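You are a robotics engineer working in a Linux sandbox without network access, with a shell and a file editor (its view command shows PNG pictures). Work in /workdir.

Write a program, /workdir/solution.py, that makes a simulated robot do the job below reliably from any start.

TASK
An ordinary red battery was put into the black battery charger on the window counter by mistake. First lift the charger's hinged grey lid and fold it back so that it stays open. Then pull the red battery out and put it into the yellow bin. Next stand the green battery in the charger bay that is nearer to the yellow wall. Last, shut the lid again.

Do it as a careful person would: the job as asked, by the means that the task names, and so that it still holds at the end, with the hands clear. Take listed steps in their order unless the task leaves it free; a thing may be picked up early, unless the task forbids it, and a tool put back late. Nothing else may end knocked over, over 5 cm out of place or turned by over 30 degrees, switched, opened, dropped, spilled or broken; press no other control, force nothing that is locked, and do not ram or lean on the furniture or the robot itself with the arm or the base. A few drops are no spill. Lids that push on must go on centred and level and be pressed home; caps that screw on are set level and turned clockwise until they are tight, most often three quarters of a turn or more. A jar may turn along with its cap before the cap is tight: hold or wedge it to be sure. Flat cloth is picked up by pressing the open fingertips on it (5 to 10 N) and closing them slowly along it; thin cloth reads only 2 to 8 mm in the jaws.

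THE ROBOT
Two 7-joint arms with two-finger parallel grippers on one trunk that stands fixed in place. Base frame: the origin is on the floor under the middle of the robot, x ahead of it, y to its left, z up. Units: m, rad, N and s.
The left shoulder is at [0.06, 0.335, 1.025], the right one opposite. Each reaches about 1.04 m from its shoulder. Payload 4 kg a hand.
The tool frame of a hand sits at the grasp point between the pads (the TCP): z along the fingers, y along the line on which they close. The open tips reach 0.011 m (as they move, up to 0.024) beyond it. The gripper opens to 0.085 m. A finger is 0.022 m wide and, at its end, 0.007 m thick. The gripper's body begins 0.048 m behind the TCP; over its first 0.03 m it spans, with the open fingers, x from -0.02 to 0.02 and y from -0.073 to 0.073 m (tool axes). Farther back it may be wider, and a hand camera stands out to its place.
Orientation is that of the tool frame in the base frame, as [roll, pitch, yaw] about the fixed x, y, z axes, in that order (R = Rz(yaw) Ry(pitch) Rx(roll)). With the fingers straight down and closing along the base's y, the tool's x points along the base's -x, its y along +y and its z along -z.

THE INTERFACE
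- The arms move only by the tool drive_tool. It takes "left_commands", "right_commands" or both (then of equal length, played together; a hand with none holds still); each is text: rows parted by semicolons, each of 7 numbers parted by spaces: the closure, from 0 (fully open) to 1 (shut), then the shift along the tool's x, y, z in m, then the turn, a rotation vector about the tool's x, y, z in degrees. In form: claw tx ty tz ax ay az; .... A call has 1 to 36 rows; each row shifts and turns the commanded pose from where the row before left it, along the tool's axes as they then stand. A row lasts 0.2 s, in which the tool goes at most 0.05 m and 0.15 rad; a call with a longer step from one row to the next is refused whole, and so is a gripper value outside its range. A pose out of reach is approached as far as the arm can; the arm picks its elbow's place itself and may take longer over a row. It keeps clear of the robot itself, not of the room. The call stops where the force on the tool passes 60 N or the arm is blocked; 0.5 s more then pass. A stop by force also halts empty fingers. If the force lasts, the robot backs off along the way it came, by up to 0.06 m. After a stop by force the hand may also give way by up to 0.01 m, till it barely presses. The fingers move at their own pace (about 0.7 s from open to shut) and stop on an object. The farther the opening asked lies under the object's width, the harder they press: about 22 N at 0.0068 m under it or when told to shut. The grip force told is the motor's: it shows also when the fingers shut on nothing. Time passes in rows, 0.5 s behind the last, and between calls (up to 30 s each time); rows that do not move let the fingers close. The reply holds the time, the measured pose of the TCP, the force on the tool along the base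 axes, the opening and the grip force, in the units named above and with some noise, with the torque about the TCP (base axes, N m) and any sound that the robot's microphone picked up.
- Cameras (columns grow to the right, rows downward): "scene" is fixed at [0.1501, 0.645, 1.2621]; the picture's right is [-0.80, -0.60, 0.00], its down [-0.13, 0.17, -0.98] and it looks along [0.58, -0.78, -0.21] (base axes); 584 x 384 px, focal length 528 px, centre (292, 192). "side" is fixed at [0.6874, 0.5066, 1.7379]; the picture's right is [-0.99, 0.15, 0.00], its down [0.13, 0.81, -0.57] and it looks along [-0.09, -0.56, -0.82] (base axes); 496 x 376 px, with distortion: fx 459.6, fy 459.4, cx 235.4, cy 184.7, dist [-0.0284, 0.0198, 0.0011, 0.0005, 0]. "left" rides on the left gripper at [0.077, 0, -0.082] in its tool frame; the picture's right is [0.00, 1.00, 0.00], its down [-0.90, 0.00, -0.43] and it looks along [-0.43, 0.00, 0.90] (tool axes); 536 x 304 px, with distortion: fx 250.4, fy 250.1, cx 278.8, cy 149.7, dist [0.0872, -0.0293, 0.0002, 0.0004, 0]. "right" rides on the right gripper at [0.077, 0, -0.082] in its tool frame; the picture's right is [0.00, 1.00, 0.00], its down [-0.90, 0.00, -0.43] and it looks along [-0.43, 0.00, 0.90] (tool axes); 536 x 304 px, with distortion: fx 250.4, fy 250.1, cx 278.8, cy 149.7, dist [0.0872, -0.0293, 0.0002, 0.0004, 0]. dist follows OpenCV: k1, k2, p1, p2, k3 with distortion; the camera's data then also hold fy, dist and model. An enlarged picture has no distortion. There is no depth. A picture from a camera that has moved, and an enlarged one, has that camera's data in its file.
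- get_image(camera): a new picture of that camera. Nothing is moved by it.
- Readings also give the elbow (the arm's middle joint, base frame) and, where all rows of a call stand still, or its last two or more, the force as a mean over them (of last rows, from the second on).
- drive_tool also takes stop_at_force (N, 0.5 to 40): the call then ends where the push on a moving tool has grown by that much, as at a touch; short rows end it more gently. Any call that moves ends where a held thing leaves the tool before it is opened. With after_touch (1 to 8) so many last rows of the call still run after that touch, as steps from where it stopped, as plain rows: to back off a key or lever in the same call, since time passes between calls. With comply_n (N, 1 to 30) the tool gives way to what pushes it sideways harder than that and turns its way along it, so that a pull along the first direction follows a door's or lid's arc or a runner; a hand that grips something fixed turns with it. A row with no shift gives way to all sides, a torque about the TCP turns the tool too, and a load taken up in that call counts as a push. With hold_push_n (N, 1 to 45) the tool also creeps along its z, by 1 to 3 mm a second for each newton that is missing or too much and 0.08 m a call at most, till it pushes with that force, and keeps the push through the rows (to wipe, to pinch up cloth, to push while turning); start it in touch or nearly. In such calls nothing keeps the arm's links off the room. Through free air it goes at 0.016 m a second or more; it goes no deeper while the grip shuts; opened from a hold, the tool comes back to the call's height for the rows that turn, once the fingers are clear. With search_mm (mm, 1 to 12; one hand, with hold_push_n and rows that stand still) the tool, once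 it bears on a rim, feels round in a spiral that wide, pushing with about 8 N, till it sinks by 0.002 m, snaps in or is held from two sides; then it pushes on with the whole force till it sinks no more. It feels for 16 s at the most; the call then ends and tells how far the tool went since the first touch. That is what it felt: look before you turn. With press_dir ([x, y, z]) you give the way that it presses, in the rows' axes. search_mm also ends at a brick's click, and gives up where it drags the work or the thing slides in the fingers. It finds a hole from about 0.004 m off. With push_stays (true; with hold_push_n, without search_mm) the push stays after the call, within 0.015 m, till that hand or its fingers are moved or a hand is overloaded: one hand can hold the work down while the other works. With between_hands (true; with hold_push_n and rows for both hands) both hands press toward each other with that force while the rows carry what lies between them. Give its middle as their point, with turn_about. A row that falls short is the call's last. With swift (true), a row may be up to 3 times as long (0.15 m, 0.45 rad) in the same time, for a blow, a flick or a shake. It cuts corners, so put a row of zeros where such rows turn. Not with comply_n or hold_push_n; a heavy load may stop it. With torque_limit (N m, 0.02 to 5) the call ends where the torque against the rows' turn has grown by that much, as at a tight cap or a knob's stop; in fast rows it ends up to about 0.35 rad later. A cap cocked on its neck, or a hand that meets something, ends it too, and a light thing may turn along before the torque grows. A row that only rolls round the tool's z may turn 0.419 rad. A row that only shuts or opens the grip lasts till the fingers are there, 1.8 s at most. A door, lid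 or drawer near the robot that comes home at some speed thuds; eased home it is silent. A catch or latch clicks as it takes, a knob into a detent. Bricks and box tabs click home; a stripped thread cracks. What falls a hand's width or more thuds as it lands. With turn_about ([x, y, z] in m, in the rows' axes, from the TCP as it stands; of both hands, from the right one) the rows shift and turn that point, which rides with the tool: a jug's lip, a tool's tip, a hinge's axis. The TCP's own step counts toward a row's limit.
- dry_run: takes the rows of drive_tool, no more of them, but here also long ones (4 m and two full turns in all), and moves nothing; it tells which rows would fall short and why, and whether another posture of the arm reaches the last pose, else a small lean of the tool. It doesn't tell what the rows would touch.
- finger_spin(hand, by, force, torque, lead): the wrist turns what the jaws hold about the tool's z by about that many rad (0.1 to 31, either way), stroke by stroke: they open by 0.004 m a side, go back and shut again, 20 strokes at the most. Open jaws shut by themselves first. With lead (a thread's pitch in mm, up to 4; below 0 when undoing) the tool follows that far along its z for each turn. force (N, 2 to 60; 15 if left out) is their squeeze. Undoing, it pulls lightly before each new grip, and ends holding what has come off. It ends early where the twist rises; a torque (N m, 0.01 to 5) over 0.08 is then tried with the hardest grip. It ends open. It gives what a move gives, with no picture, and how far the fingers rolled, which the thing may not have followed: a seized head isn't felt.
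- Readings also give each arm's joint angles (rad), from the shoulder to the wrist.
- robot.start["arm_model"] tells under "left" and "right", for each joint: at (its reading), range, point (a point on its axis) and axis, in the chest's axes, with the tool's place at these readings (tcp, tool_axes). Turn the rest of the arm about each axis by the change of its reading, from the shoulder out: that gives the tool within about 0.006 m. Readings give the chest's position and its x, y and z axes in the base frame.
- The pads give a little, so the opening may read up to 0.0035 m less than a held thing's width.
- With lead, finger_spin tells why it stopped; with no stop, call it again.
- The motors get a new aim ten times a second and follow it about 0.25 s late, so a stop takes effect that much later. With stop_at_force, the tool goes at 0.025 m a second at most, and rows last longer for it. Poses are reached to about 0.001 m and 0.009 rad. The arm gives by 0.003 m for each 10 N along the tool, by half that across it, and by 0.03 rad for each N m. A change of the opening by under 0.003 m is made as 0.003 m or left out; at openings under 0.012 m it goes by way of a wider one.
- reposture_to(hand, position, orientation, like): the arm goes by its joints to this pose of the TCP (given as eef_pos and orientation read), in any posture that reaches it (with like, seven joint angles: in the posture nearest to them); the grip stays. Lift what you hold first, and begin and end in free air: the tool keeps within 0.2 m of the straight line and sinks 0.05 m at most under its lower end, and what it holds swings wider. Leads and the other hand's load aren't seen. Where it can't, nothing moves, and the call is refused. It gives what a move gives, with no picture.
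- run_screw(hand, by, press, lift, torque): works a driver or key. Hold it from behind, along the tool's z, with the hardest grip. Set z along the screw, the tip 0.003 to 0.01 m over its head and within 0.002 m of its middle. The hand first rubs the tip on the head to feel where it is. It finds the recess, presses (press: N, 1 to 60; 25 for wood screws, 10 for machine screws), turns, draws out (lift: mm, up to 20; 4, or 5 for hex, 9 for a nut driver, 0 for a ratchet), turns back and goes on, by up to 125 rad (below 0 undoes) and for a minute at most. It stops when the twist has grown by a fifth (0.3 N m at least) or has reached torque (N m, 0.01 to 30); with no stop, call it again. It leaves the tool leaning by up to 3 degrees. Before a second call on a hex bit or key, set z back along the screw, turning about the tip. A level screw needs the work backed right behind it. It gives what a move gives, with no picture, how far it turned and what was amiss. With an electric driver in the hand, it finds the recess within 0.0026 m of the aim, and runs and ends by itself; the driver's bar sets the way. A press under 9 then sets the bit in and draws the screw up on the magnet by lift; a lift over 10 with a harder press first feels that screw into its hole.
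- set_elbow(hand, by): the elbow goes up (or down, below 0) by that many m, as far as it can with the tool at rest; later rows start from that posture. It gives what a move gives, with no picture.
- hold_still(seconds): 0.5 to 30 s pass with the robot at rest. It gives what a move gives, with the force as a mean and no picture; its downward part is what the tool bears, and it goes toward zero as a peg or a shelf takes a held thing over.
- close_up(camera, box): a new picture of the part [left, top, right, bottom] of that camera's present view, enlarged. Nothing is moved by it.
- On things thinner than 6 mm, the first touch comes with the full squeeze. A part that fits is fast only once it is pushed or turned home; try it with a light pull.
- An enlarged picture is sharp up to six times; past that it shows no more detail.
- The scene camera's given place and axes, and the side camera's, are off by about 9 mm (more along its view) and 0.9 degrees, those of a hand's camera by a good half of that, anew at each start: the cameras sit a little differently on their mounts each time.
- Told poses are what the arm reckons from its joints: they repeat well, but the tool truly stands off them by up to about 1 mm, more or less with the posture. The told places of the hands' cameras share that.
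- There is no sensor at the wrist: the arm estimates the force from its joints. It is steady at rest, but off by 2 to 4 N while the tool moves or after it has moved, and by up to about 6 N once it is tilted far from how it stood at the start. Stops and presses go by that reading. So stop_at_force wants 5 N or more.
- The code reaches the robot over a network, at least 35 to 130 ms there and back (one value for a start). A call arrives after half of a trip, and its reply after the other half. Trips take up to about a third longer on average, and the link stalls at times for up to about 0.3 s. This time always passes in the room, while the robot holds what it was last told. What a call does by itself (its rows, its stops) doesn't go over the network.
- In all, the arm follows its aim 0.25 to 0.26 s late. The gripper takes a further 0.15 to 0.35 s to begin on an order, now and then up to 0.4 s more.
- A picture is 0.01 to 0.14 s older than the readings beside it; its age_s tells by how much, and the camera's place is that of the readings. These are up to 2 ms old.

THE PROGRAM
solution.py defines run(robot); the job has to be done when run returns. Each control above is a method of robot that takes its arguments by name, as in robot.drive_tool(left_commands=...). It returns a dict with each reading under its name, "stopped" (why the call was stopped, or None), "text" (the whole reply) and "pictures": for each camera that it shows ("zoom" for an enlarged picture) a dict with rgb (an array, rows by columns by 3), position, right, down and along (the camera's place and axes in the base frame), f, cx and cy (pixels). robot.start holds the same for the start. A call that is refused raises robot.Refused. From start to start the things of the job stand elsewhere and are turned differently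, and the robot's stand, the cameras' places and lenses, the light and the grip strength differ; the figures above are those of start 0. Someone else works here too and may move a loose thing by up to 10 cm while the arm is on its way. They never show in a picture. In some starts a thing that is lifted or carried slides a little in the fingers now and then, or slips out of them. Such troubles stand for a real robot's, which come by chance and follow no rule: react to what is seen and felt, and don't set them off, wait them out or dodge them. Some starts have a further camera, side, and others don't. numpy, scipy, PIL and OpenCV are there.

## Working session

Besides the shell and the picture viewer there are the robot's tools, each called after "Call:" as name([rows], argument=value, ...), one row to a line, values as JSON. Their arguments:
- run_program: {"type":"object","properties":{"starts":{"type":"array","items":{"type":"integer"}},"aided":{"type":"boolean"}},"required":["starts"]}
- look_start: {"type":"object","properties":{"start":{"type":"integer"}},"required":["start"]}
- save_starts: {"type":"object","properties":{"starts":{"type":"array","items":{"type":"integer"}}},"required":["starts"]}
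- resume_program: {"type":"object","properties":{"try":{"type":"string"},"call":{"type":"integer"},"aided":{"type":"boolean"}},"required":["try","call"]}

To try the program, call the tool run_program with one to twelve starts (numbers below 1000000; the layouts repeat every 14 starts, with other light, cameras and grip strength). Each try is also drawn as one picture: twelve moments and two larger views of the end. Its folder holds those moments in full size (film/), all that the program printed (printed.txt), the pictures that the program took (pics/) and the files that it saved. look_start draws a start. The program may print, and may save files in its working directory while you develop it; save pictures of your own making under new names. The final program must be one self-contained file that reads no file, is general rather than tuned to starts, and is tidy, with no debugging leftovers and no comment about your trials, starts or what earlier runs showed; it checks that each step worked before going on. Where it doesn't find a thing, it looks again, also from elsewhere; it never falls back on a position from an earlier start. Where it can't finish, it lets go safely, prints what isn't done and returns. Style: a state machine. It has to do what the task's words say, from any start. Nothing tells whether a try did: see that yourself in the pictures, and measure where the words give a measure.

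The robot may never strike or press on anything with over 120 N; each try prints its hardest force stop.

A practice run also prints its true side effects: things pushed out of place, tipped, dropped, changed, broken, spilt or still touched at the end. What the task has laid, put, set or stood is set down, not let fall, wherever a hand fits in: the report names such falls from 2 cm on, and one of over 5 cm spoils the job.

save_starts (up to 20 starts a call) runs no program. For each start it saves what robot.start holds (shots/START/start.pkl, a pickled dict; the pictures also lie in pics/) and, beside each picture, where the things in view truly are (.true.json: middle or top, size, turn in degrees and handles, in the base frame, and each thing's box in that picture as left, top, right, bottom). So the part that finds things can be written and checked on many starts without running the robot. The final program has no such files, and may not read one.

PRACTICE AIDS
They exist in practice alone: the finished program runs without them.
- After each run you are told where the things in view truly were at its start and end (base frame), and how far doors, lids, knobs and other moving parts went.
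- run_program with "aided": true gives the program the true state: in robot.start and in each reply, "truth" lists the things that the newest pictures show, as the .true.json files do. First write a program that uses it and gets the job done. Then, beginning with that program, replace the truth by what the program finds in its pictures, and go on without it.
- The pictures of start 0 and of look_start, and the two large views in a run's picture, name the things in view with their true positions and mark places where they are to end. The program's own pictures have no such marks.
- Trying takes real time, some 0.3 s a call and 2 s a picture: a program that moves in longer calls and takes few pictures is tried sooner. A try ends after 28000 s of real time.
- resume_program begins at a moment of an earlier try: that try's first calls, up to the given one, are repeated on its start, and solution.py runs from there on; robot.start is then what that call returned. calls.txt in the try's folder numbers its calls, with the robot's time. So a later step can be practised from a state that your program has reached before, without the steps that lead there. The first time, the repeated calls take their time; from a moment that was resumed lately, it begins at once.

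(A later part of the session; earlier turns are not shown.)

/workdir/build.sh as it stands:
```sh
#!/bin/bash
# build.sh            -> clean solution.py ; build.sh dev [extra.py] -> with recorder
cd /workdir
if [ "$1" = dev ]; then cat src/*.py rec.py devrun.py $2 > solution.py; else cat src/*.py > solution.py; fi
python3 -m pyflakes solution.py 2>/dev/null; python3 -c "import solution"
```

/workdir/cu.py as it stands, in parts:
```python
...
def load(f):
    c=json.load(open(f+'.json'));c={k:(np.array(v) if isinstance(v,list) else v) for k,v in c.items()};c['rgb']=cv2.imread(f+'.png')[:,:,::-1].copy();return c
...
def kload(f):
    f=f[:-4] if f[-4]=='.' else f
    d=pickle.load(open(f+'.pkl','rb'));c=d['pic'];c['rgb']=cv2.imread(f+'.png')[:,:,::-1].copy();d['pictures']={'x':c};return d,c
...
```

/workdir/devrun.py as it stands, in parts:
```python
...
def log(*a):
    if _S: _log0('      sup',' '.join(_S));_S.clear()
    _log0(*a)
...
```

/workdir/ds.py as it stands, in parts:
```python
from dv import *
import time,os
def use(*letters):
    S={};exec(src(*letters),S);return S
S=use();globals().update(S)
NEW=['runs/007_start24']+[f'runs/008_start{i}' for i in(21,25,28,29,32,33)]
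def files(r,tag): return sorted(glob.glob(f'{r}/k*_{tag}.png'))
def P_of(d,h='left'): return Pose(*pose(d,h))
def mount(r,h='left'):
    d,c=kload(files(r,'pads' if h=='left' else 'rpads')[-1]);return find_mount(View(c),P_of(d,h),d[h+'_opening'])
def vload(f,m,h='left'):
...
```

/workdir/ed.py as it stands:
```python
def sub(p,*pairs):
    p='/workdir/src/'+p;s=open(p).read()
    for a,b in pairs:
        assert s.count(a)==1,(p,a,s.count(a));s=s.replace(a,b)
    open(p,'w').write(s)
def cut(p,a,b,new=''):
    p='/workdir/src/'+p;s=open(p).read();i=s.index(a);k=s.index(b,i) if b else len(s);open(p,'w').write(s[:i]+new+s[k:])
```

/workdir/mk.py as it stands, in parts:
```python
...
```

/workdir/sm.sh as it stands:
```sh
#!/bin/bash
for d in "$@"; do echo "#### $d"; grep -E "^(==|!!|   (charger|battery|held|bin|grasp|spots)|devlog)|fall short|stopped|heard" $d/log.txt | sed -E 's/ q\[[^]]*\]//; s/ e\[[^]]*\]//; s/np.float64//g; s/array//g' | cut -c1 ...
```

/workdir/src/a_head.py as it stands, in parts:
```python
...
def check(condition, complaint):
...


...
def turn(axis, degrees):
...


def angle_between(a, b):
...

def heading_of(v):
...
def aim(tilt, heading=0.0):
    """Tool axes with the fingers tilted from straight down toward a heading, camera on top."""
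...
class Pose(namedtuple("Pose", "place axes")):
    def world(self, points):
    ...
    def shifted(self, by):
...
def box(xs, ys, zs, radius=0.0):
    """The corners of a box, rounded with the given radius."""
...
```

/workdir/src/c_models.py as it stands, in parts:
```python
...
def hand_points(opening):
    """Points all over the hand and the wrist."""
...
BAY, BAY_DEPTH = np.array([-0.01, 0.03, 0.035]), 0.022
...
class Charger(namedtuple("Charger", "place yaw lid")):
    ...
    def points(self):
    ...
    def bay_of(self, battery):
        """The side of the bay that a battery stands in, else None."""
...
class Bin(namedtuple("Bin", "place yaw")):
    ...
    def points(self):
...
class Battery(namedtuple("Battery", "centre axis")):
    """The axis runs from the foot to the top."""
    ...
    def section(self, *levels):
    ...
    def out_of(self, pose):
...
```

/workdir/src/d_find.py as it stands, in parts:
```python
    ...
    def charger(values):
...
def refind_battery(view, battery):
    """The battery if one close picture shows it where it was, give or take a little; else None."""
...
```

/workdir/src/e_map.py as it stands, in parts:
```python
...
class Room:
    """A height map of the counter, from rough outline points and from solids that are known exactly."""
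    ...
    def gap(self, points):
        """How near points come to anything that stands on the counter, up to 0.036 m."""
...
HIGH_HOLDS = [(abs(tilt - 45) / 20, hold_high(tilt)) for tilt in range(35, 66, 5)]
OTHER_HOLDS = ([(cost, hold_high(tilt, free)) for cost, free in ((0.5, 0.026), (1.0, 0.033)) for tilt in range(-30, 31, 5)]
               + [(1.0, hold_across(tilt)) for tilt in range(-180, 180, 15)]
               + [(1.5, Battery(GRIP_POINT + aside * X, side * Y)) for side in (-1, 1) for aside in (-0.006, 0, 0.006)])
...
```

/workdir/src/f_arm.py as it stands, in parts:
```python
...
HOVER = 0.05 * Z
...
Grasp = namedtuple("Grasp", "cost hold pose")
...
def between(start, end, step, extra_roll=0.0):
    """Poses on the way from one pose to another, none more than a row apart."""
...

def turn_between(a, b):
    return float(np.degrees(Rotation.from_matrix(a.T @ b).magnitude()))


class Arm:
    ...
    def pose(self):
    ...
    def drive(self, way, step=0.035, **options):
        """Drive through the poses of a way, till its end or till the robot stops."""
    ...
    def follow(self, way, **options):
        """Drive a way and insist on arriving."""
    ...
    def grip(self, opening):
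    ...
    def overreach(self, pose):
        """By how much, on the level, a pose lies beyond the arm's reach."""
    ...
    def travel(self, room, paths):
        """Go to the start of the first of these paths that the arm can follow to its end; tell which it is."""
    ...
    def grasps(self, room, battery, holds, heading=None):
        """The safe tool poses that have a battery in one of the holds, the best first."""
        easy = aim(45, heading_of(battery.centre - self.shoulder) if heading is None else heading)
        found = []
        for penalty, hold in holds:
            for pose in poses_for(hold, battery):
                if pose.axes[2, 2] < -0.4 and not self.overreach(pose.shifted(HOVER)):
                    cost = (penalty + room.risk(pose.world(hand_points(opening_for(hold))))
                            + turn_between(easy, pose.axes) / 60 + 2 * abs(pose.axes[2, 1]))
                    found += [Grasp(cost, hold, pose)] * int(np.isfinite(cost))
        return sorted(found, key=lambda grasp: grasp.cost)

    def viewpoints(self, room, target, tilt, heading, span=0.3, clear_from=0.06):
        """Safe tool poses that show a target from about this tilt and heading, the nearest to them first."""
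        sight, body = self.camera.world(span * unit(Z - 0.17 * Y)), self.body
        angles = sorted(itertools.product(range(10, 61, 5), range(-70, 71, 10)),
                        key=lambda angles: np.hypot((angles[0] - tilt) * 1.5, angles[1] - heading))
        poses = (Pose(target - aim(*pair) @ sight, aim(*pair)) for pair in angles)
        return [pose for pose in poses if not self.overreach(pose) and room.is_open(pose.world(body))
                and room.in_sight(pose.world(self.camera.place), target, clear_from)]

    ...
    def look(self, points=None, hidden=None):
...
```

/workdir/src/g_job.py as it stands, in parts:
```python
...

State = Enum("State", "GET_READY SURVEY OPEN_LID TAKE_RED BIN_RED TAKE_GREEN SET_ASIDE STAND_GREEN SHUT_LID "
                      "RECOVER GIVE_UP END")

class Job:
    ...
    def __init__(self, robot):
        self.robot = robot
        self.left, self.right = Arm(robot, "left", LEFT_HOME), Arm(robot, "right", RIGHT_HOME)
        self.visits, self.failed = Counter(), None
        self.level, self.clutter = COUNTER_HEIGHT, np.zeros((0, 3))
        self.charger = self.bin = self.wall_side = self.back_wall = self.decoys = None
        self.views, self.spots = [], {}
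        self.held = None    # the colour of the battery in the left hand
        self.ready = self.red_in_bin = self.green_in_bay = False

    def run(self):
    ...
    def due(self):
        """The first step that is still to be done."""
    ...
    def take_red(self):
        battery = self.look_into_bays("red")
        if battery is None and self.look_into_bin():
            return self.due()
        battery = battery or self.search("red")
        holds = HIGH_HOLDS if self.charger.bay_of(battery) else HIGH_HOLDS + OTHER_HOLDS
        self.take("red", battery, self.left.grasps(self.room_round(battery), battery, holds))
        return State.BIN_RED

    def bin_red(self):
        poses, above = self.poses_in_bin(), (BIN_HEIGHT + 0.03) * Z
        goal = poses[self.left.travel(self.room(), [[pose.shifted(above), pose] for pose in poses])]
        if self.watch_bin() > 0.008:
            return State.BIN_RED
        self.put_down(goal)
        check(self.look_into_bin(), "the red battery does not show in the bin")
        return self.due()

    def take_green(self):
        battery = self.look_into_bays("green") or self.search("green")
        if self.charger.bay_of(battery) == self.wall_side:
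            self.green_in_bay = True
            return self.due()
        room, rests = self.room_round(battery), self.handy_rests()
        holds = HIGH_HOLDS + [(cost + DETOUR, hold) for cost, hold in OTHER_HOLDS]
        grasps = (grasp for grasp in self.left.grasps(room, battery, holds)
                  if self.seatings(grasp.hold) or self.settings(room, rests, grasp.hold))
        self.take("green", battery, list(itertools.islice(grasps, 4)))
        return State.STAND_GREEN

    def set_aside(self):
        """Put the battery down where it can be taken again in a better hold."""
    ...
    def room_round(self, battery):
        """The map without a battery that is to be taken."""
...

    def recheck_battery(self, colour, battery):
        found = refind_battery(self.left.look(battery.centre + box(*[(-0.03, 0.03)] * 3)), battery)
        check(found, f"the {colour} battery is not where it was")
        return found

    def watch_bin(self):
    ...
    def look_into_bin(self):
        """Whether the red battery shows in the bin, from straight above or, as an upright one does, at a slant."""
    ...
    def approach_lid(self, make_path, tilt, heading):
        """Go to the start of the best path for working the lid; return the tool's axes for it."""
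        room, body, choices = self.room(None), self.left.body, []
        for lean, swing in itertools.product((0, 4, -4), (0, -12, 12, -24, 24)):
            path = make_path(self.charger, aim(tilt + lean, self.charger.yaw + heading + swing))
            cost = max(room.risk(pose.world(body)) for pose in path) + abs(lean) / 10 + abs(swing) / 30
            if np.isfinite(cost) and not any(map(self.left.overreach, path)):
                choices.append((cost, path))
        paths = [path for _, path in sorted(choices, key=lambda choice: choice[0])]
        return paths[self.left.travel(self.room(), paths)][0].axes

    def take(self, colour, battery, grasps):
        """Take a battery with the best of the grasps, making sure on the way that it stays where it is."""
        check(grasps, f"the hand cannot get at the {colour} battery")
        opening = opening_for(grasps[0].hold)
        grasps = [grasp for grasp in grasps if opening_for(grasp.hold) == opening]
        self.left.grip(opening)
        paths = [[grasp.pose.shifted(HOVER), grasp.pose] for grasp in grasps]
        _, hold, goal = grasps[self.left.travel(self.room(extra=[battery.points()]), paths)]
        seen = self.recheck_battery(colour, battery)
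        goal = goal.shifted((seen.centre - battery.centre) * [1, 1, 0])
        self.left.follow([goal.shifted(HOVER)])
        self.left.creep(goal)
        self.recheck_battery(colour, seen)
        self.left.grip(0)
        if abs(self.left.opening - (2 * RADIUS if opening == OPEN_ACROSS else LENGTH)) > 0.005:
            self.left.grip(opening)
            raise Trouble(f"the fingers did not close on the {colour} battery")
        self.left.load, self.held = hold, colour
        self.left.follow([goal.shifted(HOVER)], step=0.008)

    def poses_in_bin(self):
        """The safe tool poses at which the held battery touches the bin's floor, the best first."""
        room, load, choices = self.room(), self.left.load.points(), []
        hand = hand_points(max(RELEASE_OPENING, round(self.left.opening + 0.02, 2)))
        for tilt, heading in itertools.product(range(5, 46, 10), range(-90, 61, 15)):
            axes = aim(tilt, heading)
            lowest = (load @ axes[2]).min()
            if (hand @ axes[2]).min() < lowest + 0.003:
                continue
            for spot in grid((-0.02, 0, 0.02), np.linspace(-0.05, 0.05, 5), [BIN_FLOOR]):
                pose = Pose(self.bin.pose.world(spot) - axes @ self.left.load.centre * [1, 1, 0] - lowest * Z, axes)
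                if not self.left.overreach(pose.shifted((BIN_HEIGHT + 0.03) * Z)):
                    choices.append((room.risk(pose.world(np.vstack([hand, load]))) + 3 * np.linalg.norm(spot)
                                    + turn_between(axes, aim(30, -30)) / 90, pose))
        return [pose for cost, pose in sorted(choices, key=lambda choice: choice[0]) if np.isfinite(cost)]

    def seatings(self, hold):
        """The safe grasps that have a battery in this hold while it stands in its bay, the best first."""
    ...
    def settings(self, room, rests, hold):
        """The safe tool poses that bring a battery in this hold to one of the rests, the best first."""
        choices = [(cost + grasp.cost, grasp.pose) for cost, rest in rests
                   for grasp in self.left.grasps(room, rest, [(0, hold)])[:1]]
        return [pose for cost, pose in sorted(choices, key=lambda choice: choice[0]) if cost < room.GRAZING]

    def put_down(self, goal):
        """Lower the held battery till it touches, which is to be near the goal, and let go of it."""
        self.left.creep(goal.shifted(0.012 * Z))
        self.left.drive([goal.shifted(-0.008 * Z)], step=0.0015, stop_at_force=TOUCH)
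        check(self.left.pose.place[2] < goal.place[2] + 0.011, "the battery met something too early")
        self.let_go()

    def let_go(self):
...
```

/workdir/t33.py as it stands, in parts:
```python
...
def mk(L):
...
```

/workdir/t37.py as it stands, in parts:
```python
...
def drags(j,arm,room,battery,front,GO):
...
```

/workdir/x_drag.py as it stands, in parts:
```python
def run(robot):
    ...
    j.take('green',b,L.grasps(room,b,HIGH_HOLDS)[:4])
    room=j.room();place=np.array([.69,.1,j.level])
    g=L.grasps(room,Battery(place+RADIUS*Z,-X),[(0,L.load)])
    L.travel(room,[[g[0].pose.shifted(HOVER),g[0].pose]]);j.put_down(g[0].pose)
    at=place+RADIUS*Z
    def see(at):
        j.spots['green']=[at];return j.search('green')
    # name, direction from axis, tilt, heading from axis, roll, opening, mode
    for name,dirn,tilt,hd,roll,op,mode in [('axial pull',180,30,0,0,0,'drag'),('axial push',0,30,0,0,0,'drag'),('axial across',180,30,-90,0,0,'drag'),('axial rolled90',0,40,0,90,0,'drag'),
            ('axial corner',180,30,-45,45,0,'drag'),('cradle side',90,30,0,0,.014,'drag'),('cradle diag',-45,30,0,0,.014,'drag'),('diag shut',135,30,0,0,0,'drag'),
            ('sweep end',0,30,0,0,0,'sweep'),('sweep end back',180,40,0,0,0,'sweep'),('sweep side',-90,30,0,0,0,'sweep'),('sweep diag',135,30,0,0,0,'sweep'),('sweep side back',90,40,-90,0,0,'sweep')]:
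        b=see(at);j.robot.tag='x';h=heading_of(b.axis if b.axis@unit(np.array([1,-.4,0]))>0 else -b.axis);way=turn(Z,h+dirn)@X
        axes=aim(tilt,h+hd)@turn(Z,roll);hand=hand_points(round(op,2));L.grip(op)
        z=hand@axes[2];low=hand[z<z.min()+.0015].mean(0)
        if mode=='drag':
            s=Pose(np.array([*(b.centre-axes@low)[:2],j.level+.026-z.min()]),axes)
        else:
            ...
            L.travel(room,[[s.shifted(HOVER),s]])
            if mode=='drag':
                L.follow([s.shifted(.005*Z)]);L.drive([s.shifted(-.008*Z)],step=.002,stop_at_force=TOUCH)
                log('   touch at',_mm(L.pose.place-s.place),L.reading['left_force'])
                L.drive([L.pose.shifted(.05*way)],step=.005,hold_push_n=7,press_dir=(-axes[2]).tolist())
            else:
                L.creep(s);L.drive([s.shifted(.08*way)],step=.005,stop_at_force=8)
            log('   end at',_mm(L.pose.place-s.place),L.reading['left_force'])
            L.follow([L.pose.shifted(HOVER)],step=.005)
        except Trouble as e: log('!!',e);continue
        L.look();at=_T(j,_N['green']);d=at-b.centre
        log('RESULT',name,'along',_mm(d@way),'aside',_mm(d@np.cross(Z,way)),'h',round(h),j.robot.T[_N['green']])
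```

Call:
run_program(starts=[4], aided=true)

```text
start 4: the program crashed; ended at 190 s after 134 calls; force stops 0; side effects: none; picture: runs/013_start4/film.png
truly, at the start (base frame, m): battery charger lid middle [0.853, 0.12, 0.973], turned to -0.0 degrees (shut 0.0, open 100.0); battery middle [0.838, 0.15, 0.94], turned 0.0 degrees; parts bin middle [0.584, -0.139, 0.925], turned 9.0 degrees; rechargeable battery middle [0.649, 0.126, 0.905], turned 46.0 degrees; battery charger first bay top [0.838, 0.15, 0.915], turned -90.0 degrees; light bulb middle [0.618, 0.26, 0.945], turned -90.0 degrees; light bulb middle [0.618, 0.35, 0.945], turned -90.0 degrees; hard disk middle [0.598, -0.4, 0.965], turned -90.0 degrees
truly, at the end (base frame, m): battery charger lid middle [0.853, 0.12, 0.973], turned to -0.0 degrees (shut 0.0, open 100.0); battery middle [0.838, 0.15, 0.94], turned 0.0 degrees; parts bin middle [0.584, -0.139, 0.925], turned 9.0 degrees; rechargeable battery middle [0.645, 0.105, 0.893], turned -91.0 degrees; battery charger first bay top [0.838, 0.15, 0.915], turned -90.0 degrees; light bulb middle [0.618, 0.26, 0.945], turned -90.0 degrees; light bulb middle [0.618, 0.35, 0.945], turned -90.0 degrees; bulb rack middle [0.618, 0.35, 0.897], turned -90.0 degrees; light bulb middle [0.618, 0.44, 0.945], turned -90.0 degrees; bulb tester test switch middle [0.824, 0.345, 0.948], turned to -28.0 degrees (shut -28.0, open 28.0); battery charger middle [0.848, 0.12, 0.924], turned -90.0 degrees; bulb tester middle [0.838, 0.39, 0.921], turned -90.0 degrees; hard disk middle [0.598, -0.4, 0.965], turned -90.0 degrees; disk stand middle [0.598, -0.4, 0.911], turned -90.0 degrees; charging pad middle [0.808, -0.1, 0.888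], turned -90.0 degrees; battery charger cord middle [0.958, 0.098, 0.9]
truly, parts that move: battery charger lid turns from 0 (shut) to 100 (open) degrees: -0 at the start, -0 to -0 on the way, -0 at the end; bulb tester test switch turns from -28 (shut) to 28 (open) degrees: -28 at the start, -28 to -28 on the way, -28 at the end; camera head turns from -90 (shut) to 90 (open) degrees: -0 at the start, -0 to -0 on the way, -0 at the end; camera recorder left key slides from 0 (shut) to 3 (open) mm: -0 at the start, -0 to -0 on the way, -0 at the end; camera recorder right key slides from 0 (shut) to 3 (open) mm: -0 at the start, -0 to -0 on the way, -0 at the end; camera recorder record key slides from 0 (shut) to 3 (open) mm: -0 at the start, -0 to -0 on the way, -0 at the end; window counter second drawer slides from 0 (shut) to 335 (open) mm: 0 at the start, 0 to 0 on the way, 0 at the end; window counter first drawer slides from 0 (shut) to 335 (open) mm: 0 at the start, 0 to 0 on the way, 0 at the end
Traceback (most recent call last):
  File "solution.py", line 1665, in run
    b=see(at);j.robot.tag='x';h=heading_of(b.axis if b.axis@unit(np.array([1,-.4,0]))>0 else -b.axis);way=turn(Z,h+dirn)@X
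  File "solution.py", line 1660, in see
    j.spots['green']=[at];return j.search('green')
                                 ~~~~~~~~^^^^^^^^^
  File "solution.py", line 1609, in g
    try: r=f(self,*a,**k)
           ~^^^^^^^^^^^^^
  File "solution.py", line 1463, in search
    raise Trouble(f"the {colour} battery is not to be seen")
<run_path>.Trouble: the green battery is not to be seen
```

```bash
cd /workdir && grep -E "RESULT|touch at|end at|!!|battery green|sup|hold_push" runs/013_start4/log.txt | sed -E 's/ q\[[^]]*\]//; s/ e\[[^]]*\]//; s/np.float64//g; s/array//g' | cut -c1-330; ls runs/013_start4/k*.png | tail -5; python3 mk.py v/a.png 3 0.8 $(ls runs/013_start4/k*.png | tail -4)
```

```text
      sup cha0.85 cha0.64 cha0.54
      sup bat0.83 bat0.84 bat0.17 bat0.19 bat0.38 bat0.38 bat0.12 bat0.16
   battery green (([0.6493, 0.1262, 0.905 ]), ([0., 0., 1.])) (([0.3, 0.2, 0. ]), 0)
      sup bat0.97
      sup bat0.86
      sup bat0.59 bat0.85 bat0.52 bat0.59 bat0.85 bat0.46 bat0.47 bat0.85
   battery green (([0.6912, 0.1021, 0.893 ]), ([-1.  ,  0.01,  0.  ])) (([0.2, 0.1, 0. ]), 90)
   touch at [-0.2 -0.3 -1.2] [-1.1, -1.2, 1.4]
113.5 x l [0.6406 0.1024 0.931 ] t30 h-0 F[2.8, 0.1, 5.5] o0.0 g30.5  {'hold_push_n': 7, 'press_dir': [-0.49999999999999994, -0.0, 0.8660254037844387]} 
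   end at [-48.2   0.3  -1.3] [2.8, 0.1, 5.5]
RESULT axial pull along 47.3 aside -1.3 h -1 {'name': 'rechargeable battery', 'centre': [0.644, 0.104, 0.893], 'size': [0.026, 0.026, 0.05], 'yaw': -91.0, 'tilt': 90, 'foot_top_z': [0.877, 0.908]}
      sup bat0.63 bat0.53 bat0.46 bat0.63 bat0.88 bat0.44 bat0.47 bat0.87
   battery green (([0.6439, 0.1044, 0.893 ]), ([-1.  ,  0.01, -0.  ])) (([-0.1,  0.4,  0. ]), 90)
   touch at [ 0.1 -0.7 -1.2] [0.1, 0.2, 0.6]
132.9 x l [0.6906 0.1031 0.9312] t30 h-1 F[-1.8, -1.1, 5.7] o0.0 g30.5  {'hold_push_n': 7, 'press_dir': [-0.4999999999999999, -0.0, 0.8660254037844386]} 
   end at [49.2 -1.4 -1.1] [-1.8, -1.1, 5.7]
RESULT axial push along 49.1 aside 0.1 h -1 {'name': 'rechargeable battery', 'centre': [0.693, 0.104, 0.893], 'size': [0.026, 0.026, 0.05], 'yaw': -91.0, 'tilt': 90, 'foot_top_z': [0.877, 0.908]}
      sup bat0.51 bat0.66 bat0.42 bat0.51 bat0.64 bat0.42 bat0.34 bat0.64
   battery green (([0.6934, 0.1041, 0.893 ]), ([-1.  ,  0.04, -0.  ])) (([0.4, 0.1, 0. ]), 90)
   touch at [-0.4  0.5 -1. ] [0.2, -2.5, 0.2]
175.2 x l [0.6455 0.1082 0.9313] t30 h-92 F[3.7, -4.2, 8.6] o0.0 g31.1  {'hold_push_n': 7, 'press_dir': [-0.49999999999999994, -0.0, 0.8660254037844387]} 
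   end at [-48.    1.7  -1. ] [3.7, -4.2, 8.6]
!! the left hand did not get where it was sent
      sup bat0.05 bat0.05 bat0.08 bat0.03 bat0.09 bat0.08 bat0.12 bat0.03
!! search the green battery is not to be seen
runs/013_start4/k029_x.png
runs/013_start4/k030_x.png
runs/013_start4/k031_x.png
runs/013_start4/k032_x.png
runs/013_start4/k033_x.png
```

```bash
cd /workdir && grep -A12 "^175.2" runs/013_start4/log.txt | cut -c1-250; grep -B22 "^175.2" runs/013_start4/log.txt | cut -c1-220
```

```text
175.2 x l [0.6455 0.1082 0.9313] t30 h-92 F[3.7, -4.2, 8.6] o0.0 g31.1 q[-2.8 -0.9 -2.4  1.1 -1.   1.5  2. ] e[0.36 0.19 1.29]  {'hold_push_n': 7, 'press_dir': [-0.49999999999999994, -0.0, 0.8660254037844387]} 
      err [ 2.4 -0.9  0. ] [-0.2 -0.1 -0.2]
   end at [-48.    1.7  -1. ] [3.7, -4.2, 8.6]
178.0 x l [0.6451 0.1081 0.9756] t30 h-93 F[0.9, -2.1, -0.9] o0.0 g33.1 q[-2.8 -0.9 -2.4  1.  -1.   1.6  1.9] e[0.35 0.19 1.3 ]   
      err [-0.4 -0.1 -5.7] [0.3 0.6 0. ]
!! the left hand did not get where it was sent
   dry 'every row is in reach'
182.5 x l [0.5727 0.0041 1.03  ] t50 h40 F[-0.9, -0.9, -1.2] o0.0 g33.2 q[-1.7 -1.3 -1.3  1.1 -0.7  1.3 -0.9] e[ 0.1  -0.07  1.14]   
      err [-0.1 -0.3 -1.4] [-0.2 -0.6  0. ]
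   dry 'every row is in reach'
185.5 x l [0.5365 0.1045 1.0311] t50 h-0 F[0.1, -0.5, 0.8] o0.0 g32.9 q[-1.5 -0.5 -1.9  2.  -0.1  0.2 -0.5] e[0.04 0.14 1.4 ]   
      err [-0.4 -0.5 -0.3] [ 0.2  0.4 -0.4]
   dry 'every row is in reach'
155.4 x l [0.4599 0.3202 1.2203] t50 h40 F[-1.6, 0.1, 0.3] o0.0 g32.8 q[-1.1 -0.4 -1.1  1.7  0.2  1.  -0.9] e[-0.04  0.17  1.4 ] reposture_to {'hand': 'left', 'position': [0.46, 0.32, 1.22], 'like': [0.0, 0.2, 0.0, 1.7, 
   dry 'every row is in reach'
158.6 x l [0.5729 0.0042 1.0314] t50 h40 F[-1.6, -0.2, -1.2] o0.0 g32.7 q[-1.7 -1.  -1.8  1.1 -0.2  1.2 -1.2] e[ 0.1  -0.03  1.23]   
      err [ 0.1 -0.2 -0. ] [0.1 0.2 0.2]
   dry 'every row is in reach'
160.5 x l [0.5377 0.1038 1.0312] t50 h-0 F[0.1, 0.7, 0.8] o0.0 g32.8 q[-1.5 -0.5 -1.9  2.   0.   0.2 -0.6] e[0.04 0.14 1.4 ]   
      err [ 0.8 -1.2 -0.2] [-0.   0.1 -0. ]
   dry 'every row is in reach'
165.7 x l [0.5747 0.2049 1.0319] t50 h-40 F[2.2, -0.9, 0.0] o0.0 g33.1 q[-3.1 -0.2 -2.9  2.  -1.3  0.7  1.9] e[0.16 0.3  1.43]   
      err [ 0.6 -0.2  0.5] [-0.2 -0.1  0.1]
      sup bat0.51 bat0.66 bat0.42 bat0.51 bat0.64 bat0.42 bat0.34 bat0.64
   battery green (array([0.6934, 0.1041, 0.893 ]), array([-1.  ,  0.04, -0.  ])) (array([0.4, 0.1, 0. ]), 90)
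167.0 x l [0.5747 0.205  1.0318] t50 h-40 F[1.5, -0.2, -2.0] o0.0 g32.6 q[-3.1 -0.2 -2.9  2.  -1.3  0.7  1.9] e[0.16 0.3  1.43]   
      err [ 0.4 -0.   0.2] [0. 0. 0.]
   dry 'every row is in reach'
169.9 x l [0.6934 0.1062 0.9818] t30 h-92 F[1.3, -0.9, 0.1] o0.0 g32.8 q[-2.9 -1.  -2.5  0.8 -1.   1.6  1.8] e[0.39 0.22 1.26]   
      err [-0.1 -0.3 -0.5] [-0.2  0.1  0.1]
170.8 x l [0.6932 0.1063 0.9378] t30 h-92 F[1.0, 0.2, 0.1] o0.0 g32.7 q[-2.8 -1.  -2.5  0.9 -1.1  1.6  1.8] e[0.39 0.21 1.25]   
      err [-0.3 -0.2  0.5] [ 0.1 -0.3 -0.3]
172.7 x l [0.6931 0.107  0.9313] t30 h-92 F[0.2, -2.5, 0.2] o0.0 g33.4 q[-2.8 -1.  -2.5  0.9 -1.1  1.5  1.8] e[0.39 0.21 1.25]  {'stop_at_force': 6.0} ["stopped in row 7 (left hand): the force on the tool changed by as m
      err [-0.4  0.5  7. ] [ 0.2 -0.2  0.2]
   touch at [-0.4  0.5 -1. ] [0.2, -2.5, 0.2]
175.2 x l [0.6455 0.1082 0.9313] t30 h-92 F[3.7, -4.2, 8.6] o0.0 g31.1 q[-2.8 -0.9 -2.4  1.1 -1.   1.5  2. ] e[0.36 0.19 1.29]  {'hold_push_n': 7, 'press_dir': [-0.49999999999999994, -0.0, 0.8660254037844387]} 
```

```bash
cd /workdir && python3 - <<'E'
s=open('x_drag.py').read()
s=s.replace("('axial pull',180,30,0,0,0,'drag'),('axial push',0,30,0,0,0,'drag'),('axial across',180,30,-90,0,0,'drag'),","('axial across',180,30,-75,0,0,'drag'),")
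s=s.replace("L.follow([L.pose.shifted(HOVER)],step=.005)\n        except Trouble as e: log('!!',e);continue","L.drive([L.pose.shifted(HOVER)],step=.005)\n        except Trouble as e: log('!!',e)")
s=s.replace("L.look();at=","L.travel(room,[[p] for p in L.viewpoints(room,at,45,0)]);L.look();at=")
open('x_drag.py','w').write(s)
E
./build.sh dev x_drag.py
```

```text
(no output)
```

Call:
run_program(starts=[4], aided=true)

```text
start 4: the program ran to its end; ended at 466 s after 299 calls; force stops 0; side effects: none; picture: runs/014_start4/film.png
truly, at the start (base frame, m): battery charger lid middle [0.853, 0.12, 0.973], turned to -0.0 degrees (shut 0.0, open 100.0); battery middle [0.838, 0.15, 0.94], turned 0.0 degrees; parts bin middle [0.584, -0.139, 0.925], turned 9.0 degrees; rechargeable battery middle [0.649, 0.126, 0.905], turned 46.0 degrees; battery charger first bay top [0.838, 0.15, 0.915], turned -90.0 degrees; light bulb middle [0.618, 0.26, 0.945], turned -90.0 degrees; light bulb middle [0.618, 0.35, 0.945], turned -90.0 degrees; hard disk middle [0.598, -0.4, 0.965], turned -90.0 degrees
truly, at the end (base frame, m): battery charger lid middle [0.853, 0.12, 0.973], turned to -0.0 degrees (shut 0.0, open 100.0); battery middle [0.838, 0.15, 0.94], turned 0.0 degrees; parts bin middle [0.584, -0.139, 0.925], turned 9.0 degrees; rechargeable battery middle [0.637, 0.151, 0.893], turned 59.0 degrees; battery charger first bay top [0.838, 0.15, 0.915], turned -90.0 degrees; light bulb middle [0.618, 0.26, 0.945], turned -90.0 degrees; light bulb middle [0.618, 0.35, 0.945], turned -90.0 degrees; bulb rack middle [0.618, 0.35, 0.897], turned -90.0 degrees; hard disk middle [0.598, -0.4, 0.965], turned -90.0 degrees; light bulb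 middle [0.618, 0.44, 0.945], turned -90.0 degrees; disk stand middle [0.598, -0.4, 0.911], turned -90.0 degrees; battery charger middle [0.848, 0.12, 0.924], turned -90.0 degrees; window counter first drawer middle [0.697, 0.275, 0.741], slid to 0.0 (shut 0.0, open 0.335); bulb tester test switch middle [0.824, 0.345, 0.948], turned to -28.0 degrees (shut -28.0, open 28.0); charging pad middle [0.808, -0.1, 0.888], turned -90.0 degrees
truly, parts that move: battery charger lid turns from 0 (shut) to 100 (open) degrees: -0 at the start, -0 to -0 on the way, -0 at the end; bulb tester test switch turns from -28 (shut) to 28 (open) degrees: -28 at the start, -28 to -28 on the way, -28 at the end; camera head turns from -90 (shut) to 90 (open) degrees: -0 at the start, -0 to -0 on the way, -0 at the end; camera recorder left key slides from 0 (shut) to 3 (open) mm: -0 at the start, -0 to -0 on the way, -0 at the end; camera recorder right key slides from 0 (shut) to 3 (open) mm: -0 at the start, -0 to -0 on the way, -0 at the end; camera recorder record key slides from 0 (shut) to 3 (open) mm: -0 at the start, -0 to -0 on the way, -0 at the end; window counter second drawer slides from 0 (shut) to 335 (open) mm: 0 at the start, 0 to 0 on the way, 0 at the end; window counter first drawer slides from 0 (shut) to 335 (open) mm: 0 at the start, 0 to 0 on the way, 0 at the end
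```

```bash
cd /workdir && grep -E "RESULT|touch at|end at|!!|battery green" runs/014_start4/log.txt | sed -E "s/np.float64//g; s/array//g; s/'name.*'centre'//; s/'size[^]]*\]//; s/'foot_top.*//" | cut -c1-200
```

```text
   battery green (([0.6491, 0.1264, 0.905 ]), ([0., 0., 1.])) (([0.1, 0.4, 0. ]), 0)
   battery green (([0.6904, 0.09  , 0.893 ]), ([-1.,  0.,  0.])) (([-0.6,  0. ,  0. ]), 90)
   touch at [ 0.  -0.1 -8.3] [0.7, -1.5, -0.5]
   end at [-47.4   1.5 -26.2] [5.5, -0.8, 6.8]
RESULT axial across along 89.4 aside -10.7 h 0 {: [0.601, 0.101, 0.893], , 'yaw': 62.0, 'tilt': 90, 
   battery green (([0.6008, 0.1016, 0.893 ]), ([-0.88,  0.48, -0.  ])) (([-0.2,  0.6,  0. ]), 90)
   touch at [ 0.   0.  -2.8] [1.0, -1.8, 0.7]
   end at [ 44.2 -24.1  -3. ] [-3.4, 0.0, 7.8]
RESULT axial rolled90 along 49.7 aside -1.0 h -28 {: [0.644, 0.077, 0.893], , 'yaw': 62.0, 'tilt': 90, 
   battery green (([0.6445, 0.0777, 0.893 ]), ([-0.88,  0.48, -0.  ])) (([0.5, 0.7, 0. ]), 90)
   touch at [-0.4 -0.6 -1.9] [2.2, -2.2, 0.5]
   end at [-42.2  22.8  -2.4] [3.4, -3.8, 5.6]
RESULT axial corner along 46.7 aside -1.2 h -28 {: [0.604, 0.101, 0.893], , 'yaw': 62.0, 'tilt': 90, 
   battery green (([0.6038, 0.1011, 0.893 ]), ([-0.88,  0.47, -0.  ])) (([-0.2,  0.1,  0. ]), 90)
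   touch at [ 0.  -0.5 -4.2] [-0.2, -1.6, 1.1]
   end at [22.2 41.3 -4.4] [0.0, -4.8, 7.8]
RESULT cradle side along 47.4 aside 0.3 h -28 {: [0.626, 0.143, 0.893], , 'yaw': 62.0, 'tilt': 90, 
   battery green (([0.6262, 0.1427, 0.893 ]), ([-0.88,  0.48, -0.  ])) (([ 0.2, -0.3,  0. ]), 90)
   touch at [-0.1 -0.4 -4.1] [0.2, -1.6, 0.9]
   end at [ 15.3 -47.4  -4.5] [-1.4, 2.6, 6.4]
RESULT cradle diag along 49.7 aside -0.4 h -28 {: [0.64, 0.095, 0.893], , 'yaw': 61.0, 'tilt': 90, 
   battery green (([0.6404, 0.0954, 0.893 ]), ([-0.87,  0.48, -0.  ])) (([0.4, 0.4, 0. ]), 90)
   touch at [ 0.2 -0.6 -1. ] [-0.8, 0.6, 1.5]
   end at [-12.7  46.2  -1. ] [2.1, -4.0, 6.3]
RESULT diag shut along 48.5 aside 0.1 h -29 {: [0.627, 0.142, 0.893], , 'yaw': 61.0, 'tilt': 90, 
   battery green (([0.6275, 0.142 , 0.893 ]), ([-0.87,  0.49, -0.  ])) (([0.5, 0. , 0. ]), 90)
   end at [ 69.  -39.1  -0.1] [0.0, 1.6, 3.2]
RESULT sweep end along 71.3 aside -1.2 h -29 {: [0.689, 0.106, 0.893], , 'yaw': 62.0, 'tilt': 90, 
   battery green (([0.689 , 0.1065, 0.893 ]), ([-0.88,  0.48, -0.  ])) (([-0. ,  0.5,  0. ]), 90)
   end at [-71.2  38.    0.9] [0.6, -0.7, -0.1]
RESULT sweep end back along 51.2 aside -0.1 h -29 {: [0.644, 0.131, 0.893], , 'yaw': 62.0, 'tilt': 90, 
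   battery green (([0.644 , 0.1311, 0.893 ]), ([-0.88,  0.48, -0.  ])) (([0. , 0.1, 0. ]), 90)
   end at [-39.2 -70.    1.1] [1.5, 0.1, -1.5]
RESULT sweep side along 50.5 aside 3.8 h -29 {: [0.623, 0.085, 0.893], , 'yaw': 72.0, 'tilt': 90, 
   battery green (([0.6234, 0.085 , 0.893 ]), ([-0.95,  0.32, -0.  ])) (([0.4, 0. , 0. ]), 90)
   end at [-37.9  71.8   0.8] [0.0, -1.8, -0.9]
RESULT sweep diag along 37.7 aside -16.2 h -18 {: [0.621, 0.126, 0.893], , 'yaw': 60.0, 'tilt': 90, 
   battery green (([0.6211, 0.1259, 0.893 ]), ([-0.86,  0.51, -0.  ])) (([ 0.1, -0.1,  0. ]), 90)
   end at [40.8 67.3  1.1] [0.9, -2.2, -1.8]
RESULT sweep side back along 29.7 aside -0.8 h -31 {: [0.637, 0.151, 0.893], , 'yaw': 59.0, 'tilt': 90, 
```

```bash
cd /workdir && python3 - <<'E'
from ds import *
for f in sorted(glob.glob('runs/014_start4/k0[12]*.png'))[8:18]:
    d,c=kload(f);print(f[-12:],d['clock'],d['all']['rechargeable battery']['centre'],d['all']['rechargeable battery']['yaw'])
E
cp -r src src_bak_014; cat > e4.py <<'E'
from ed import *
sub('src/f_arm.py',('''    def viewpoints(self''','''    def drags(self, room, battery, moves):
        """The safe strokes of the shut fingertips on top of a battery for moves with their costs, the best first."""
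        hand, starts, strokes = hand_points(0), [], []
        top = battery.centre + (battery.points()[:, 2].max() - battery.centre[2]) * Z
        for tilt, heading, roll in itertools.product((5, 15, 25, 40, 55), range(-90, 61, 15), range(-90, 91, 45)):
            axes = aim(tilt, heading) @ turn(Z, roll)
            heights = hand @ axes[2]
            lowest = hand[heights < heights.min() + 0.0015].mean(0)
            for along in (0, -0.015, 0.015):
                start = Pose(top + along * battery.axis * [1, 1, 0] - axes @ lowest, axes)
                if not self.overreach(start.shifted(HOVER)):
                    cost = 100 * abs(along) + 3 * abs(axes[:, 1] @ battery.axis) + turn_between(axes, aim(30, -20)) / 60
                    starts.append((cost + room.risk(start.world(hand)), start))
        for (cost, start), (toll, move) in itertools.product(by_cost(starts)[:40], moves):
            end = start.shifted(move)
            if not self.overreach(end.shifted(HOVER)):
                risk = max(room.risk(pose.world(hand)) for pose in between(start, end, 0.015))
                strokes.append((cost + toll + risk, [start, end]))
        return [stroke for _, stroke in by_cost(strokes)]

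    def viewpoints(self'''),
('''def turn_between(a, b):''','''def by_cost(choices):
    """Those choices whose first entry, the cost, has a limit; the cheapest first."""
    return sorted((choice for choice in choices if np.isfinite(choice[0])), key=lambda choice: choice[0])


def turn_between(a, b):'''),
('''                    found += [Grasp(cost, hold, pose)] * int(np.isfinite(cost))
        return sorted(found, key=lambda grasp: grasp.cost)''','''                    found.append(Grasp(cost, hold, pose))
        return by_cost(found)'''))
sub('src/g_job.py',
('''"GET_READY SURVEY OPEN_LID TAKE_RED BIN_RED TAKE_GREEN SET_ASIDE STAND_GREEN SHUT_LID "
                      "RECOVER GIVE_UP END"''','''"GET_READY SURVEY OPEN_LID TAKE_RED BIN_RED TAKE_GREEN STAND_GREEN SHUT_LID "
                      "DRAG_OUT SET_ASIDE RECOVER GIVE_UP END"'''),
('''        self.held = None    # the colour of the battery in the left hand
''','''        self.held = None    # the colour of the battery in the left hand
        self.stuck = None   # a battery that lies where the hand cannot get at it
'''),
('''        self.take("red", battery, self.left.grasps(self.room_round(battery), battery, holds))
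        return State.BIN_RED
''','''        return self.take("red", battery, self.left.grasps(self.room_round(battery), battery, holds))
'''),
('''        self.take("green", battery, list(itertools.islice(grasps, 4)))
        return State.STAND_GREEN

''','''        return self.take("green", battery, list(itertools.islice(grasps, 4)))

    def drag_out(self):
        """Press the shut fingertips on the battery that is stuck and drag it to where it can be taken."""
        room, battery = self.room_round(self.stuck), self.stuck
        strokes = self.left.drags(room, battery, self.ways_out(room, battery))
        self.left.grip(0)
        paths = [[start.shifted(HOVER), start, end] for start, end in strokes]
        start, end = strokes[self.left.travel(self.room(extra=[battery.points()]), paths)]
        self.touch_down(start.shifted(self.drift_of(battery)))
        pressed = self.left.pose.shifted(-0.0015 * Z)
        self.left.drive([pressed])
        self.left.drive([pressed.shifted(end.place - start.place)], step=0.005, stop_at_force=15)
        self.left.drive([self.left.pose.shifted(HOVER)], step=0.005)
        return State.SURVEY

'''),
('''        self.put_down(goal)
        check(self.look_into_bin()''','''        self.touch_down(goal)
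        self.let_go()
        check(self.look_into_bin()'''),
('''        self.put_down(goal)
        return State.SURVEY''','''        self.touch_down(goal)
        self.let_go()
        return State.SURVEY'''),
('''    def recheck_battery(self, colour, battery):
        found = refind_battery(self.left.look(battery.centre + box(*[(-0.03, 0.03)] * 3)), battery)
        check(found, f"the {colour} battery is not where it was")
        return found
''','''    def drift_of(self, battery):
        """Make sure that a battery is still about where it was; tell how far off it is, on the level."""
        found = refind_battery(self.left.look(battery.centre + box(*[(-0.03, 0.03)] * 3)), battery)
        check(found, "the battery is not where it was")
        return (found.centre - battery.centre) * [1, 1, 0]
'''),
('''        """Take a battery with the best of the grasps, making sure on the way that it stays where it is."""
        check(grasps''','''        """Take a battery with the best of the grasps, or have it dragged out if none is clear; name the next state."""
        is_clear = grasps and grasps[0].cost < Room.GRAZING
        if not is_clear and not self.charger.bay_of(battery) and not (grasps and self.failed is State.DRAG_OUT):
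            self.stuck = battery
            return State.DRAG_OUT
        check(grasps'''),
('''        seen = self.recheck_battery(colour, battery)
        goal = goal.shifted((seen.centre - battery.centre) * [1, 1, 0])
''','''        goal = goal.shifted(self.drift_of(battery))
'''),
('''        self.recheck_battery(colour, seen)
''','''        self.drift_of(hold.out_of(goal))
'''),
('''        self.left.follow([goal.shifted(HOVER)], step=0.008)

''','''        self.left.follow([goal.shifted(HOVER)], step=0.008)
        return self.due()

    def ways_out(self, room, battery):
        """For each direction, the cheapest free move along the counter that brings a battery to a clear grasp."""
        moves = []
        for swing in np.arange(0, 360, 22.5):
            way, options = turn(Z, heading_of(battery.axis) + swing) @ X, []
            for length in np.arange(0.03, 0.16, 0.015):
                moved = Battery(battery.centre + length * way, battery.axis)
                core = moved.section(*((along, 0) for along in (-0.018, 0, 0.018)))
                if room.gap(core) < 0.008 or moved.centre[0] < self.bin.place[0]:
                    break
                options += [(grasp.cost + 60 * length + 3 * abs(np.sin(np.radians(swing))), length * way)
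                            for grasp in self.left.grasps(room, moved, HIGH_HOLDS + OTHER_HOLDS)[:1] if grasp.cost < room.GRAZING]
            moves += by_cost(options)[:1]
        return moves

'''),
('''    def put_down(self, goal):
        """Lower the held battery till it touches, which is to be near the goal, and let go of it."""''','''    def touch_down(self, goal):
        """Lower the hand till it or its load touches, which is to be near the goal."""'''),
('''"the battery met something too early")
        self.let_go()
''','''"the hand met something too early")
'''),
('''            if np.isfinite(cost) and not any(map(self.left.overreach, path)):
                choices.append((cost, path))
        paths = [path for _, path in sorted(choices, key=lambda choice: choice[0])]''','''            if not any(map(self.left.overreach, path)):
                choices.append((cost, path))
        paths = [path for _, path in by_cost(choices)]'''),
('''[pose for cost, pose in sorted(choices, key=lambda choice: choice[0]) if np.isfinite(cost)]''','''[pose for _, pose in by_cost(choices)]'''),
('''[pose for cost, pose in sorted(choices, key=lambda choice: choice[0]) if cost < room.GRAZING]''','''[pose for cost, pose in by_cost(choices) if cost < room.GRAZING]'''),
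)
E
python3 e4.py && ./build.sh dev && cat > t39.py <<'E'
from t33 import *
import sys
from t15 import th
cases=pickle.load(open('cases.pkl','rb'));res=pickle.load(open('res.pkl','rb'));rooms={};k=int(sys.argv[1]);n=0
for i,(L,b,hit) in enumerate(cases):
    if res[i]<25: continue
    n+=1
    if n%2!=k: continue
    if L not in rooms: j,g=mk(L);rooms[L]=j,j.room(BAY_DEPTH)
    j,room=rooms[L];b=Battery(*b);t=time.time();m=j.ways_out(room,b);s=j.left.drags(room,b,m)
    if not s: print(i,L,b.centre[:2].round(2),round(heading_of(b.axis)),'NONE',len(m));continue
    a,e=s[0];r=max(room.risk(q.world(hand_points(0))) for q in [a]+between(a,e,.015));mv=e.place-a.place
    print(f'{i}:r{r:.0f},{np.linalg.norm(mv)*100:.0f}cm,{min(angle_between(mv,b.axis),angle_between(mv,-b.axis)):.0f}d,y{abs(a.axes[:,1]@b.axis):.1f},{time.time()-t:.0f}s',end=' ',flush=True)
E
(OMP_NUM_THREADS=1 timeout 560 python3 t39.py 0 > o0.txt & OMP_NUM_THREADS=1 timeout 560 python3 t39.py 1 > o1.txt; wait); cat o0.txt o1.txt
```

```text
8_survey.png 66.1 [0.649, 0.126, 0.905] 46.0
9_survey.png 70.1 [0.649, 0.126, 0.905] 46.0
0_survey.png 97.0 [0.691, 0.09, 0.893] -90.0
1_survey.png 98.9 [0.691, 0.09, 0.893] -90.0
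2_survey.png 102.1 [0.691, 0.09, 0.893] -90.0
4/k023_x.png 118.5 [0.601, 0.101, 0.893] 62.0
4/k024_x.png 120.4 [0.601, 0.101, 0.893] 62.0
4/k025_x.png 122.3 [0.601, 0.101, 0.893] 62.0
4/k026_x.png 125.2 [0.601, 0.101, 0.893] 62.0
4/k027_x.png 145.4 [0.644, 0.077, 0.893] 62.0Traceback (most recent call last):
  File "/workdir/e4.py", line 2, in <module>
    sub('src/f_arm.py',('''    def viewpoints(self''','''    def drags(self, room, battery, moves):
    ~~~^^^^^^^^^^^^^^^^^^^^^^^^^^^^^^^^^^^^^^^^^^^^^^^^^^^^^^^^^^^^^^^^^^^^^^^^^^^^^^^^^^^^^^^^^^^^
            """The safe strokes of the shut fingertips on top of a battery for moves with their costs, the best first."""
            ^^^^^^^^^^^^^^^^^^^^^^^^^^^^^^^^^^^^^^^^^^^^^^^^^^^^^^^^^^^^^^^^^^^^^^^^^^^^^^^^^^^^^^^^^^^^^^^^^^^^^^^^^^^^^
    ...<26 lines>...
            return sorted(found, key=lambda grasp: grasp.cost)''','''                    found.append(Grasp(cost, hold, pose))
            ^^^^^^^^^^^^^^^^^^^^^^^^^^^^^^^^^^^^^^^^^^^^^^^^^^^^^^^^^^^^^^^^^^^^^^^^^^^^^^^^^^^^^^^^^^^^^^^^^^^^^^^^^^^^^^^^^^
            return by_cost(found)'''))
            ^^^^^^^^^^^^^^^^^^^^^^^^^^
  File "/workdir/ed.py", line 2, in sub
    p='/workdir/src/'+p;s=open(p).read()
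                          ~~~~^^^
FileNotFoundError: [Errno 2] No such file or directory: '/workdir/src/src/f_arm.py'
python3.13: can't open file '/workdir/t39.py': [Errno 2] No such file or directory
python3.13: can't open file '/workdir/t39.py': [Errno 2] No such file or directory
```

```bash
cd /workdir && sed -i "s#sub('src/#sub('#" e4.py && python3 - <<'E'
s=open('e4.py').read()
s=s.replace("cost = 100 * abs(along) + 3 * abs(axes[:, 1] @ battery.axis) + turn_between(axes, aim(30, -20)) / 60","cost = 100 * abs(along) + 8 * abs(axes[:, 2] @ np.cross(Z, battery.axis)) + turn_between(axes, aim(30)) / 60")
s=s.replace("""        pressed = self.left.pose.shifted(-0.0015 * Z)
""","""        pressed = self.left.pose.shifted(-0.0015 * Z)
        check(pressed.place[2] > start.place[2] - 0.007, "the fingertips missed the battery")
""")
open('e4.py','w').write(s)
E
python3 e4.py && ./build.sh dev ; cat > t39.py <<'E'
from t33 import *
import sys
from t15 import th
cases=pickle.load(open('cases.pkl','rb'));res=pickle.load(open('res.pkl','rb'));rooms={};k=int(sys.argv[1]);n=0
for i,(L,b,hit) in enumerate(cases):
    if res[i]<25: continue
    n+=1
    if n%2!=k: continue
    if L not in rooms: j,g=mk(L);rooms[L]=j,j.room(BAY_DEPTH)
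    j,room=rooms[L];b=Battery(*b);t=time.time();m=j.ways_out(room,b);s=j.left.drags(room,b,m)
    if not s: print(i,L,b.centre[:2].round(2),round(heading_of(b.axis)),'NONE',len(m));continue
    a,e=s[0];r=max(room.risk(q.world(hand_points(0))) for q in [a]+between(a,e,.015));mv=e.place-a.place
    print(f'{i}:r{r:.0f},{np.linalg.norm(mv)*100:.0f}cm,{min(angle_between(mv,b.axis),angle_between(mv,-b.axis)):.0f}d,l{abs(a.axes[:,2]@np.cross(Z,b.axis)):.1f}',end=' ',flush=True)
print(time.time()-t)
E
(OMP_NUM_THREADS=1 timeout 560 python3 t39.py 0 > o0.txt & OMP_NUM_THREADS=1 timeout 560 python3 t39.py 1 > o1.txt; wait); cat o0.txt o1.txt
```

```text
4:r1,5cm,68d,l0.0 9:r0,6cm,67d,l0.6 15:r1,3cm,45d,l0.0 25:r1,6cm,45d,l0.0 29:r4,12cm,67d,l0.3 33:r1,3cm,67d,l0.5 35 0 [ 0.93 -0.01] -91 NONE 0
38:r2,6cm,0d,l0.1 42:r1,6cm,45d,l0.2 52:r7,6cm,68d,l0.1 58:r4,12cm,22d,l0.0 64:r5,8cm,45d,l0.1 72:r1,9cm,45d,l0.5 76:r33,9cm,45d,l0.2 79:r1,5cm,0d,l0.0 81:r0,3cm,0d,l0.1 83:r2,8cm,67d,l0.2 87:r1,3cm,0d,l0.1 94:r34,8cm,45d,l0.1 96:r1,5cm,0d,l0.3 100:r4,6cm,68d,l0.1 108:r1,3cm,0d,l0.0 120:r2,5cm,22d,l0.0 127:r5,4cm,45d,l0.2 134:r1,3cm,22d,l0.0 144:r3,5cm,23d,l0.3 146:r1,5cm,45d,l0.4 148:r2,3cm,45d,l0.3 161:r1,3cm,0d,l0.1 192:r3,6cm,22d,l0.1 196:r1,9cm,68d,l0.5 200:r2,5cm,22d,l0.0 204:r2,5cm,45d,l0.0 208:r1,9cm,45d,l0.1 217:r10,6cm,45d,l0.3 221:r4,10cm,90d,l0.6 239:r4,8cm,68d,l0.1 249:r0,3cm,68d,l0.4 4.626438856124878
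1:r2,3cm,45d,l0.1 5:r3,6cm,0d,l0.1 13:r1,6cm,67d,l0.4 21:r3,4cm,22d,l0.0 26:r7,3cm,45d,l0.0 30:r3,3cm,68d,l0.0 34:r2,4cm,22d,l0.0 37:r13,3cm,90d,l0.2 41:r1,3cm,0d,l0.3 45:r2,3cm,45d,l0.3 54:r4,3cm,67d,l0.1 60:r5,12cm,45d,l0.0 70:r1,3cm,45d,l0.3 74:r1,3cm,45d,l0.2 78:r1,3cm,45d,l0.2 80:r0,3cm,22d,l0.0 82:r1,5cm,90d,l0.0 85:r1,5cm,22d,l0.4 88:r1,5cm,45d,l0.3 95:r2,9cm,0d,l0.4 97:r3,4cm,23d,l0.1 106:r2,4cm,0d,l0.0 116:r1,7cm,67d,l0.4 126:r2,4cm,45d,l0.4 129:r6,4cm,0d,l0.0 143:r3,3cm,45d,l0.0 145:r1,6cm,45d,l0.1 147:r1,3cm,67d,l0.5 157:r1,6cm,22d,l0.4 170:r3,5cm,23d,l0.0 194:r1,6cm,45d,l0.1 198:r3,4cm,22d,l0.1 202:r2,7cm,45d,l0.1 206:r0,3cm,0d,l0.3 214:r3,6cm,22d,l0.1 218:r1,7cm,90d,l0.6 233:r1,3cm,0d,l0.0 243:r1,4cm,22d,l0.3 250:r7,5cm,23d,l0.0 7.040610074996948
```

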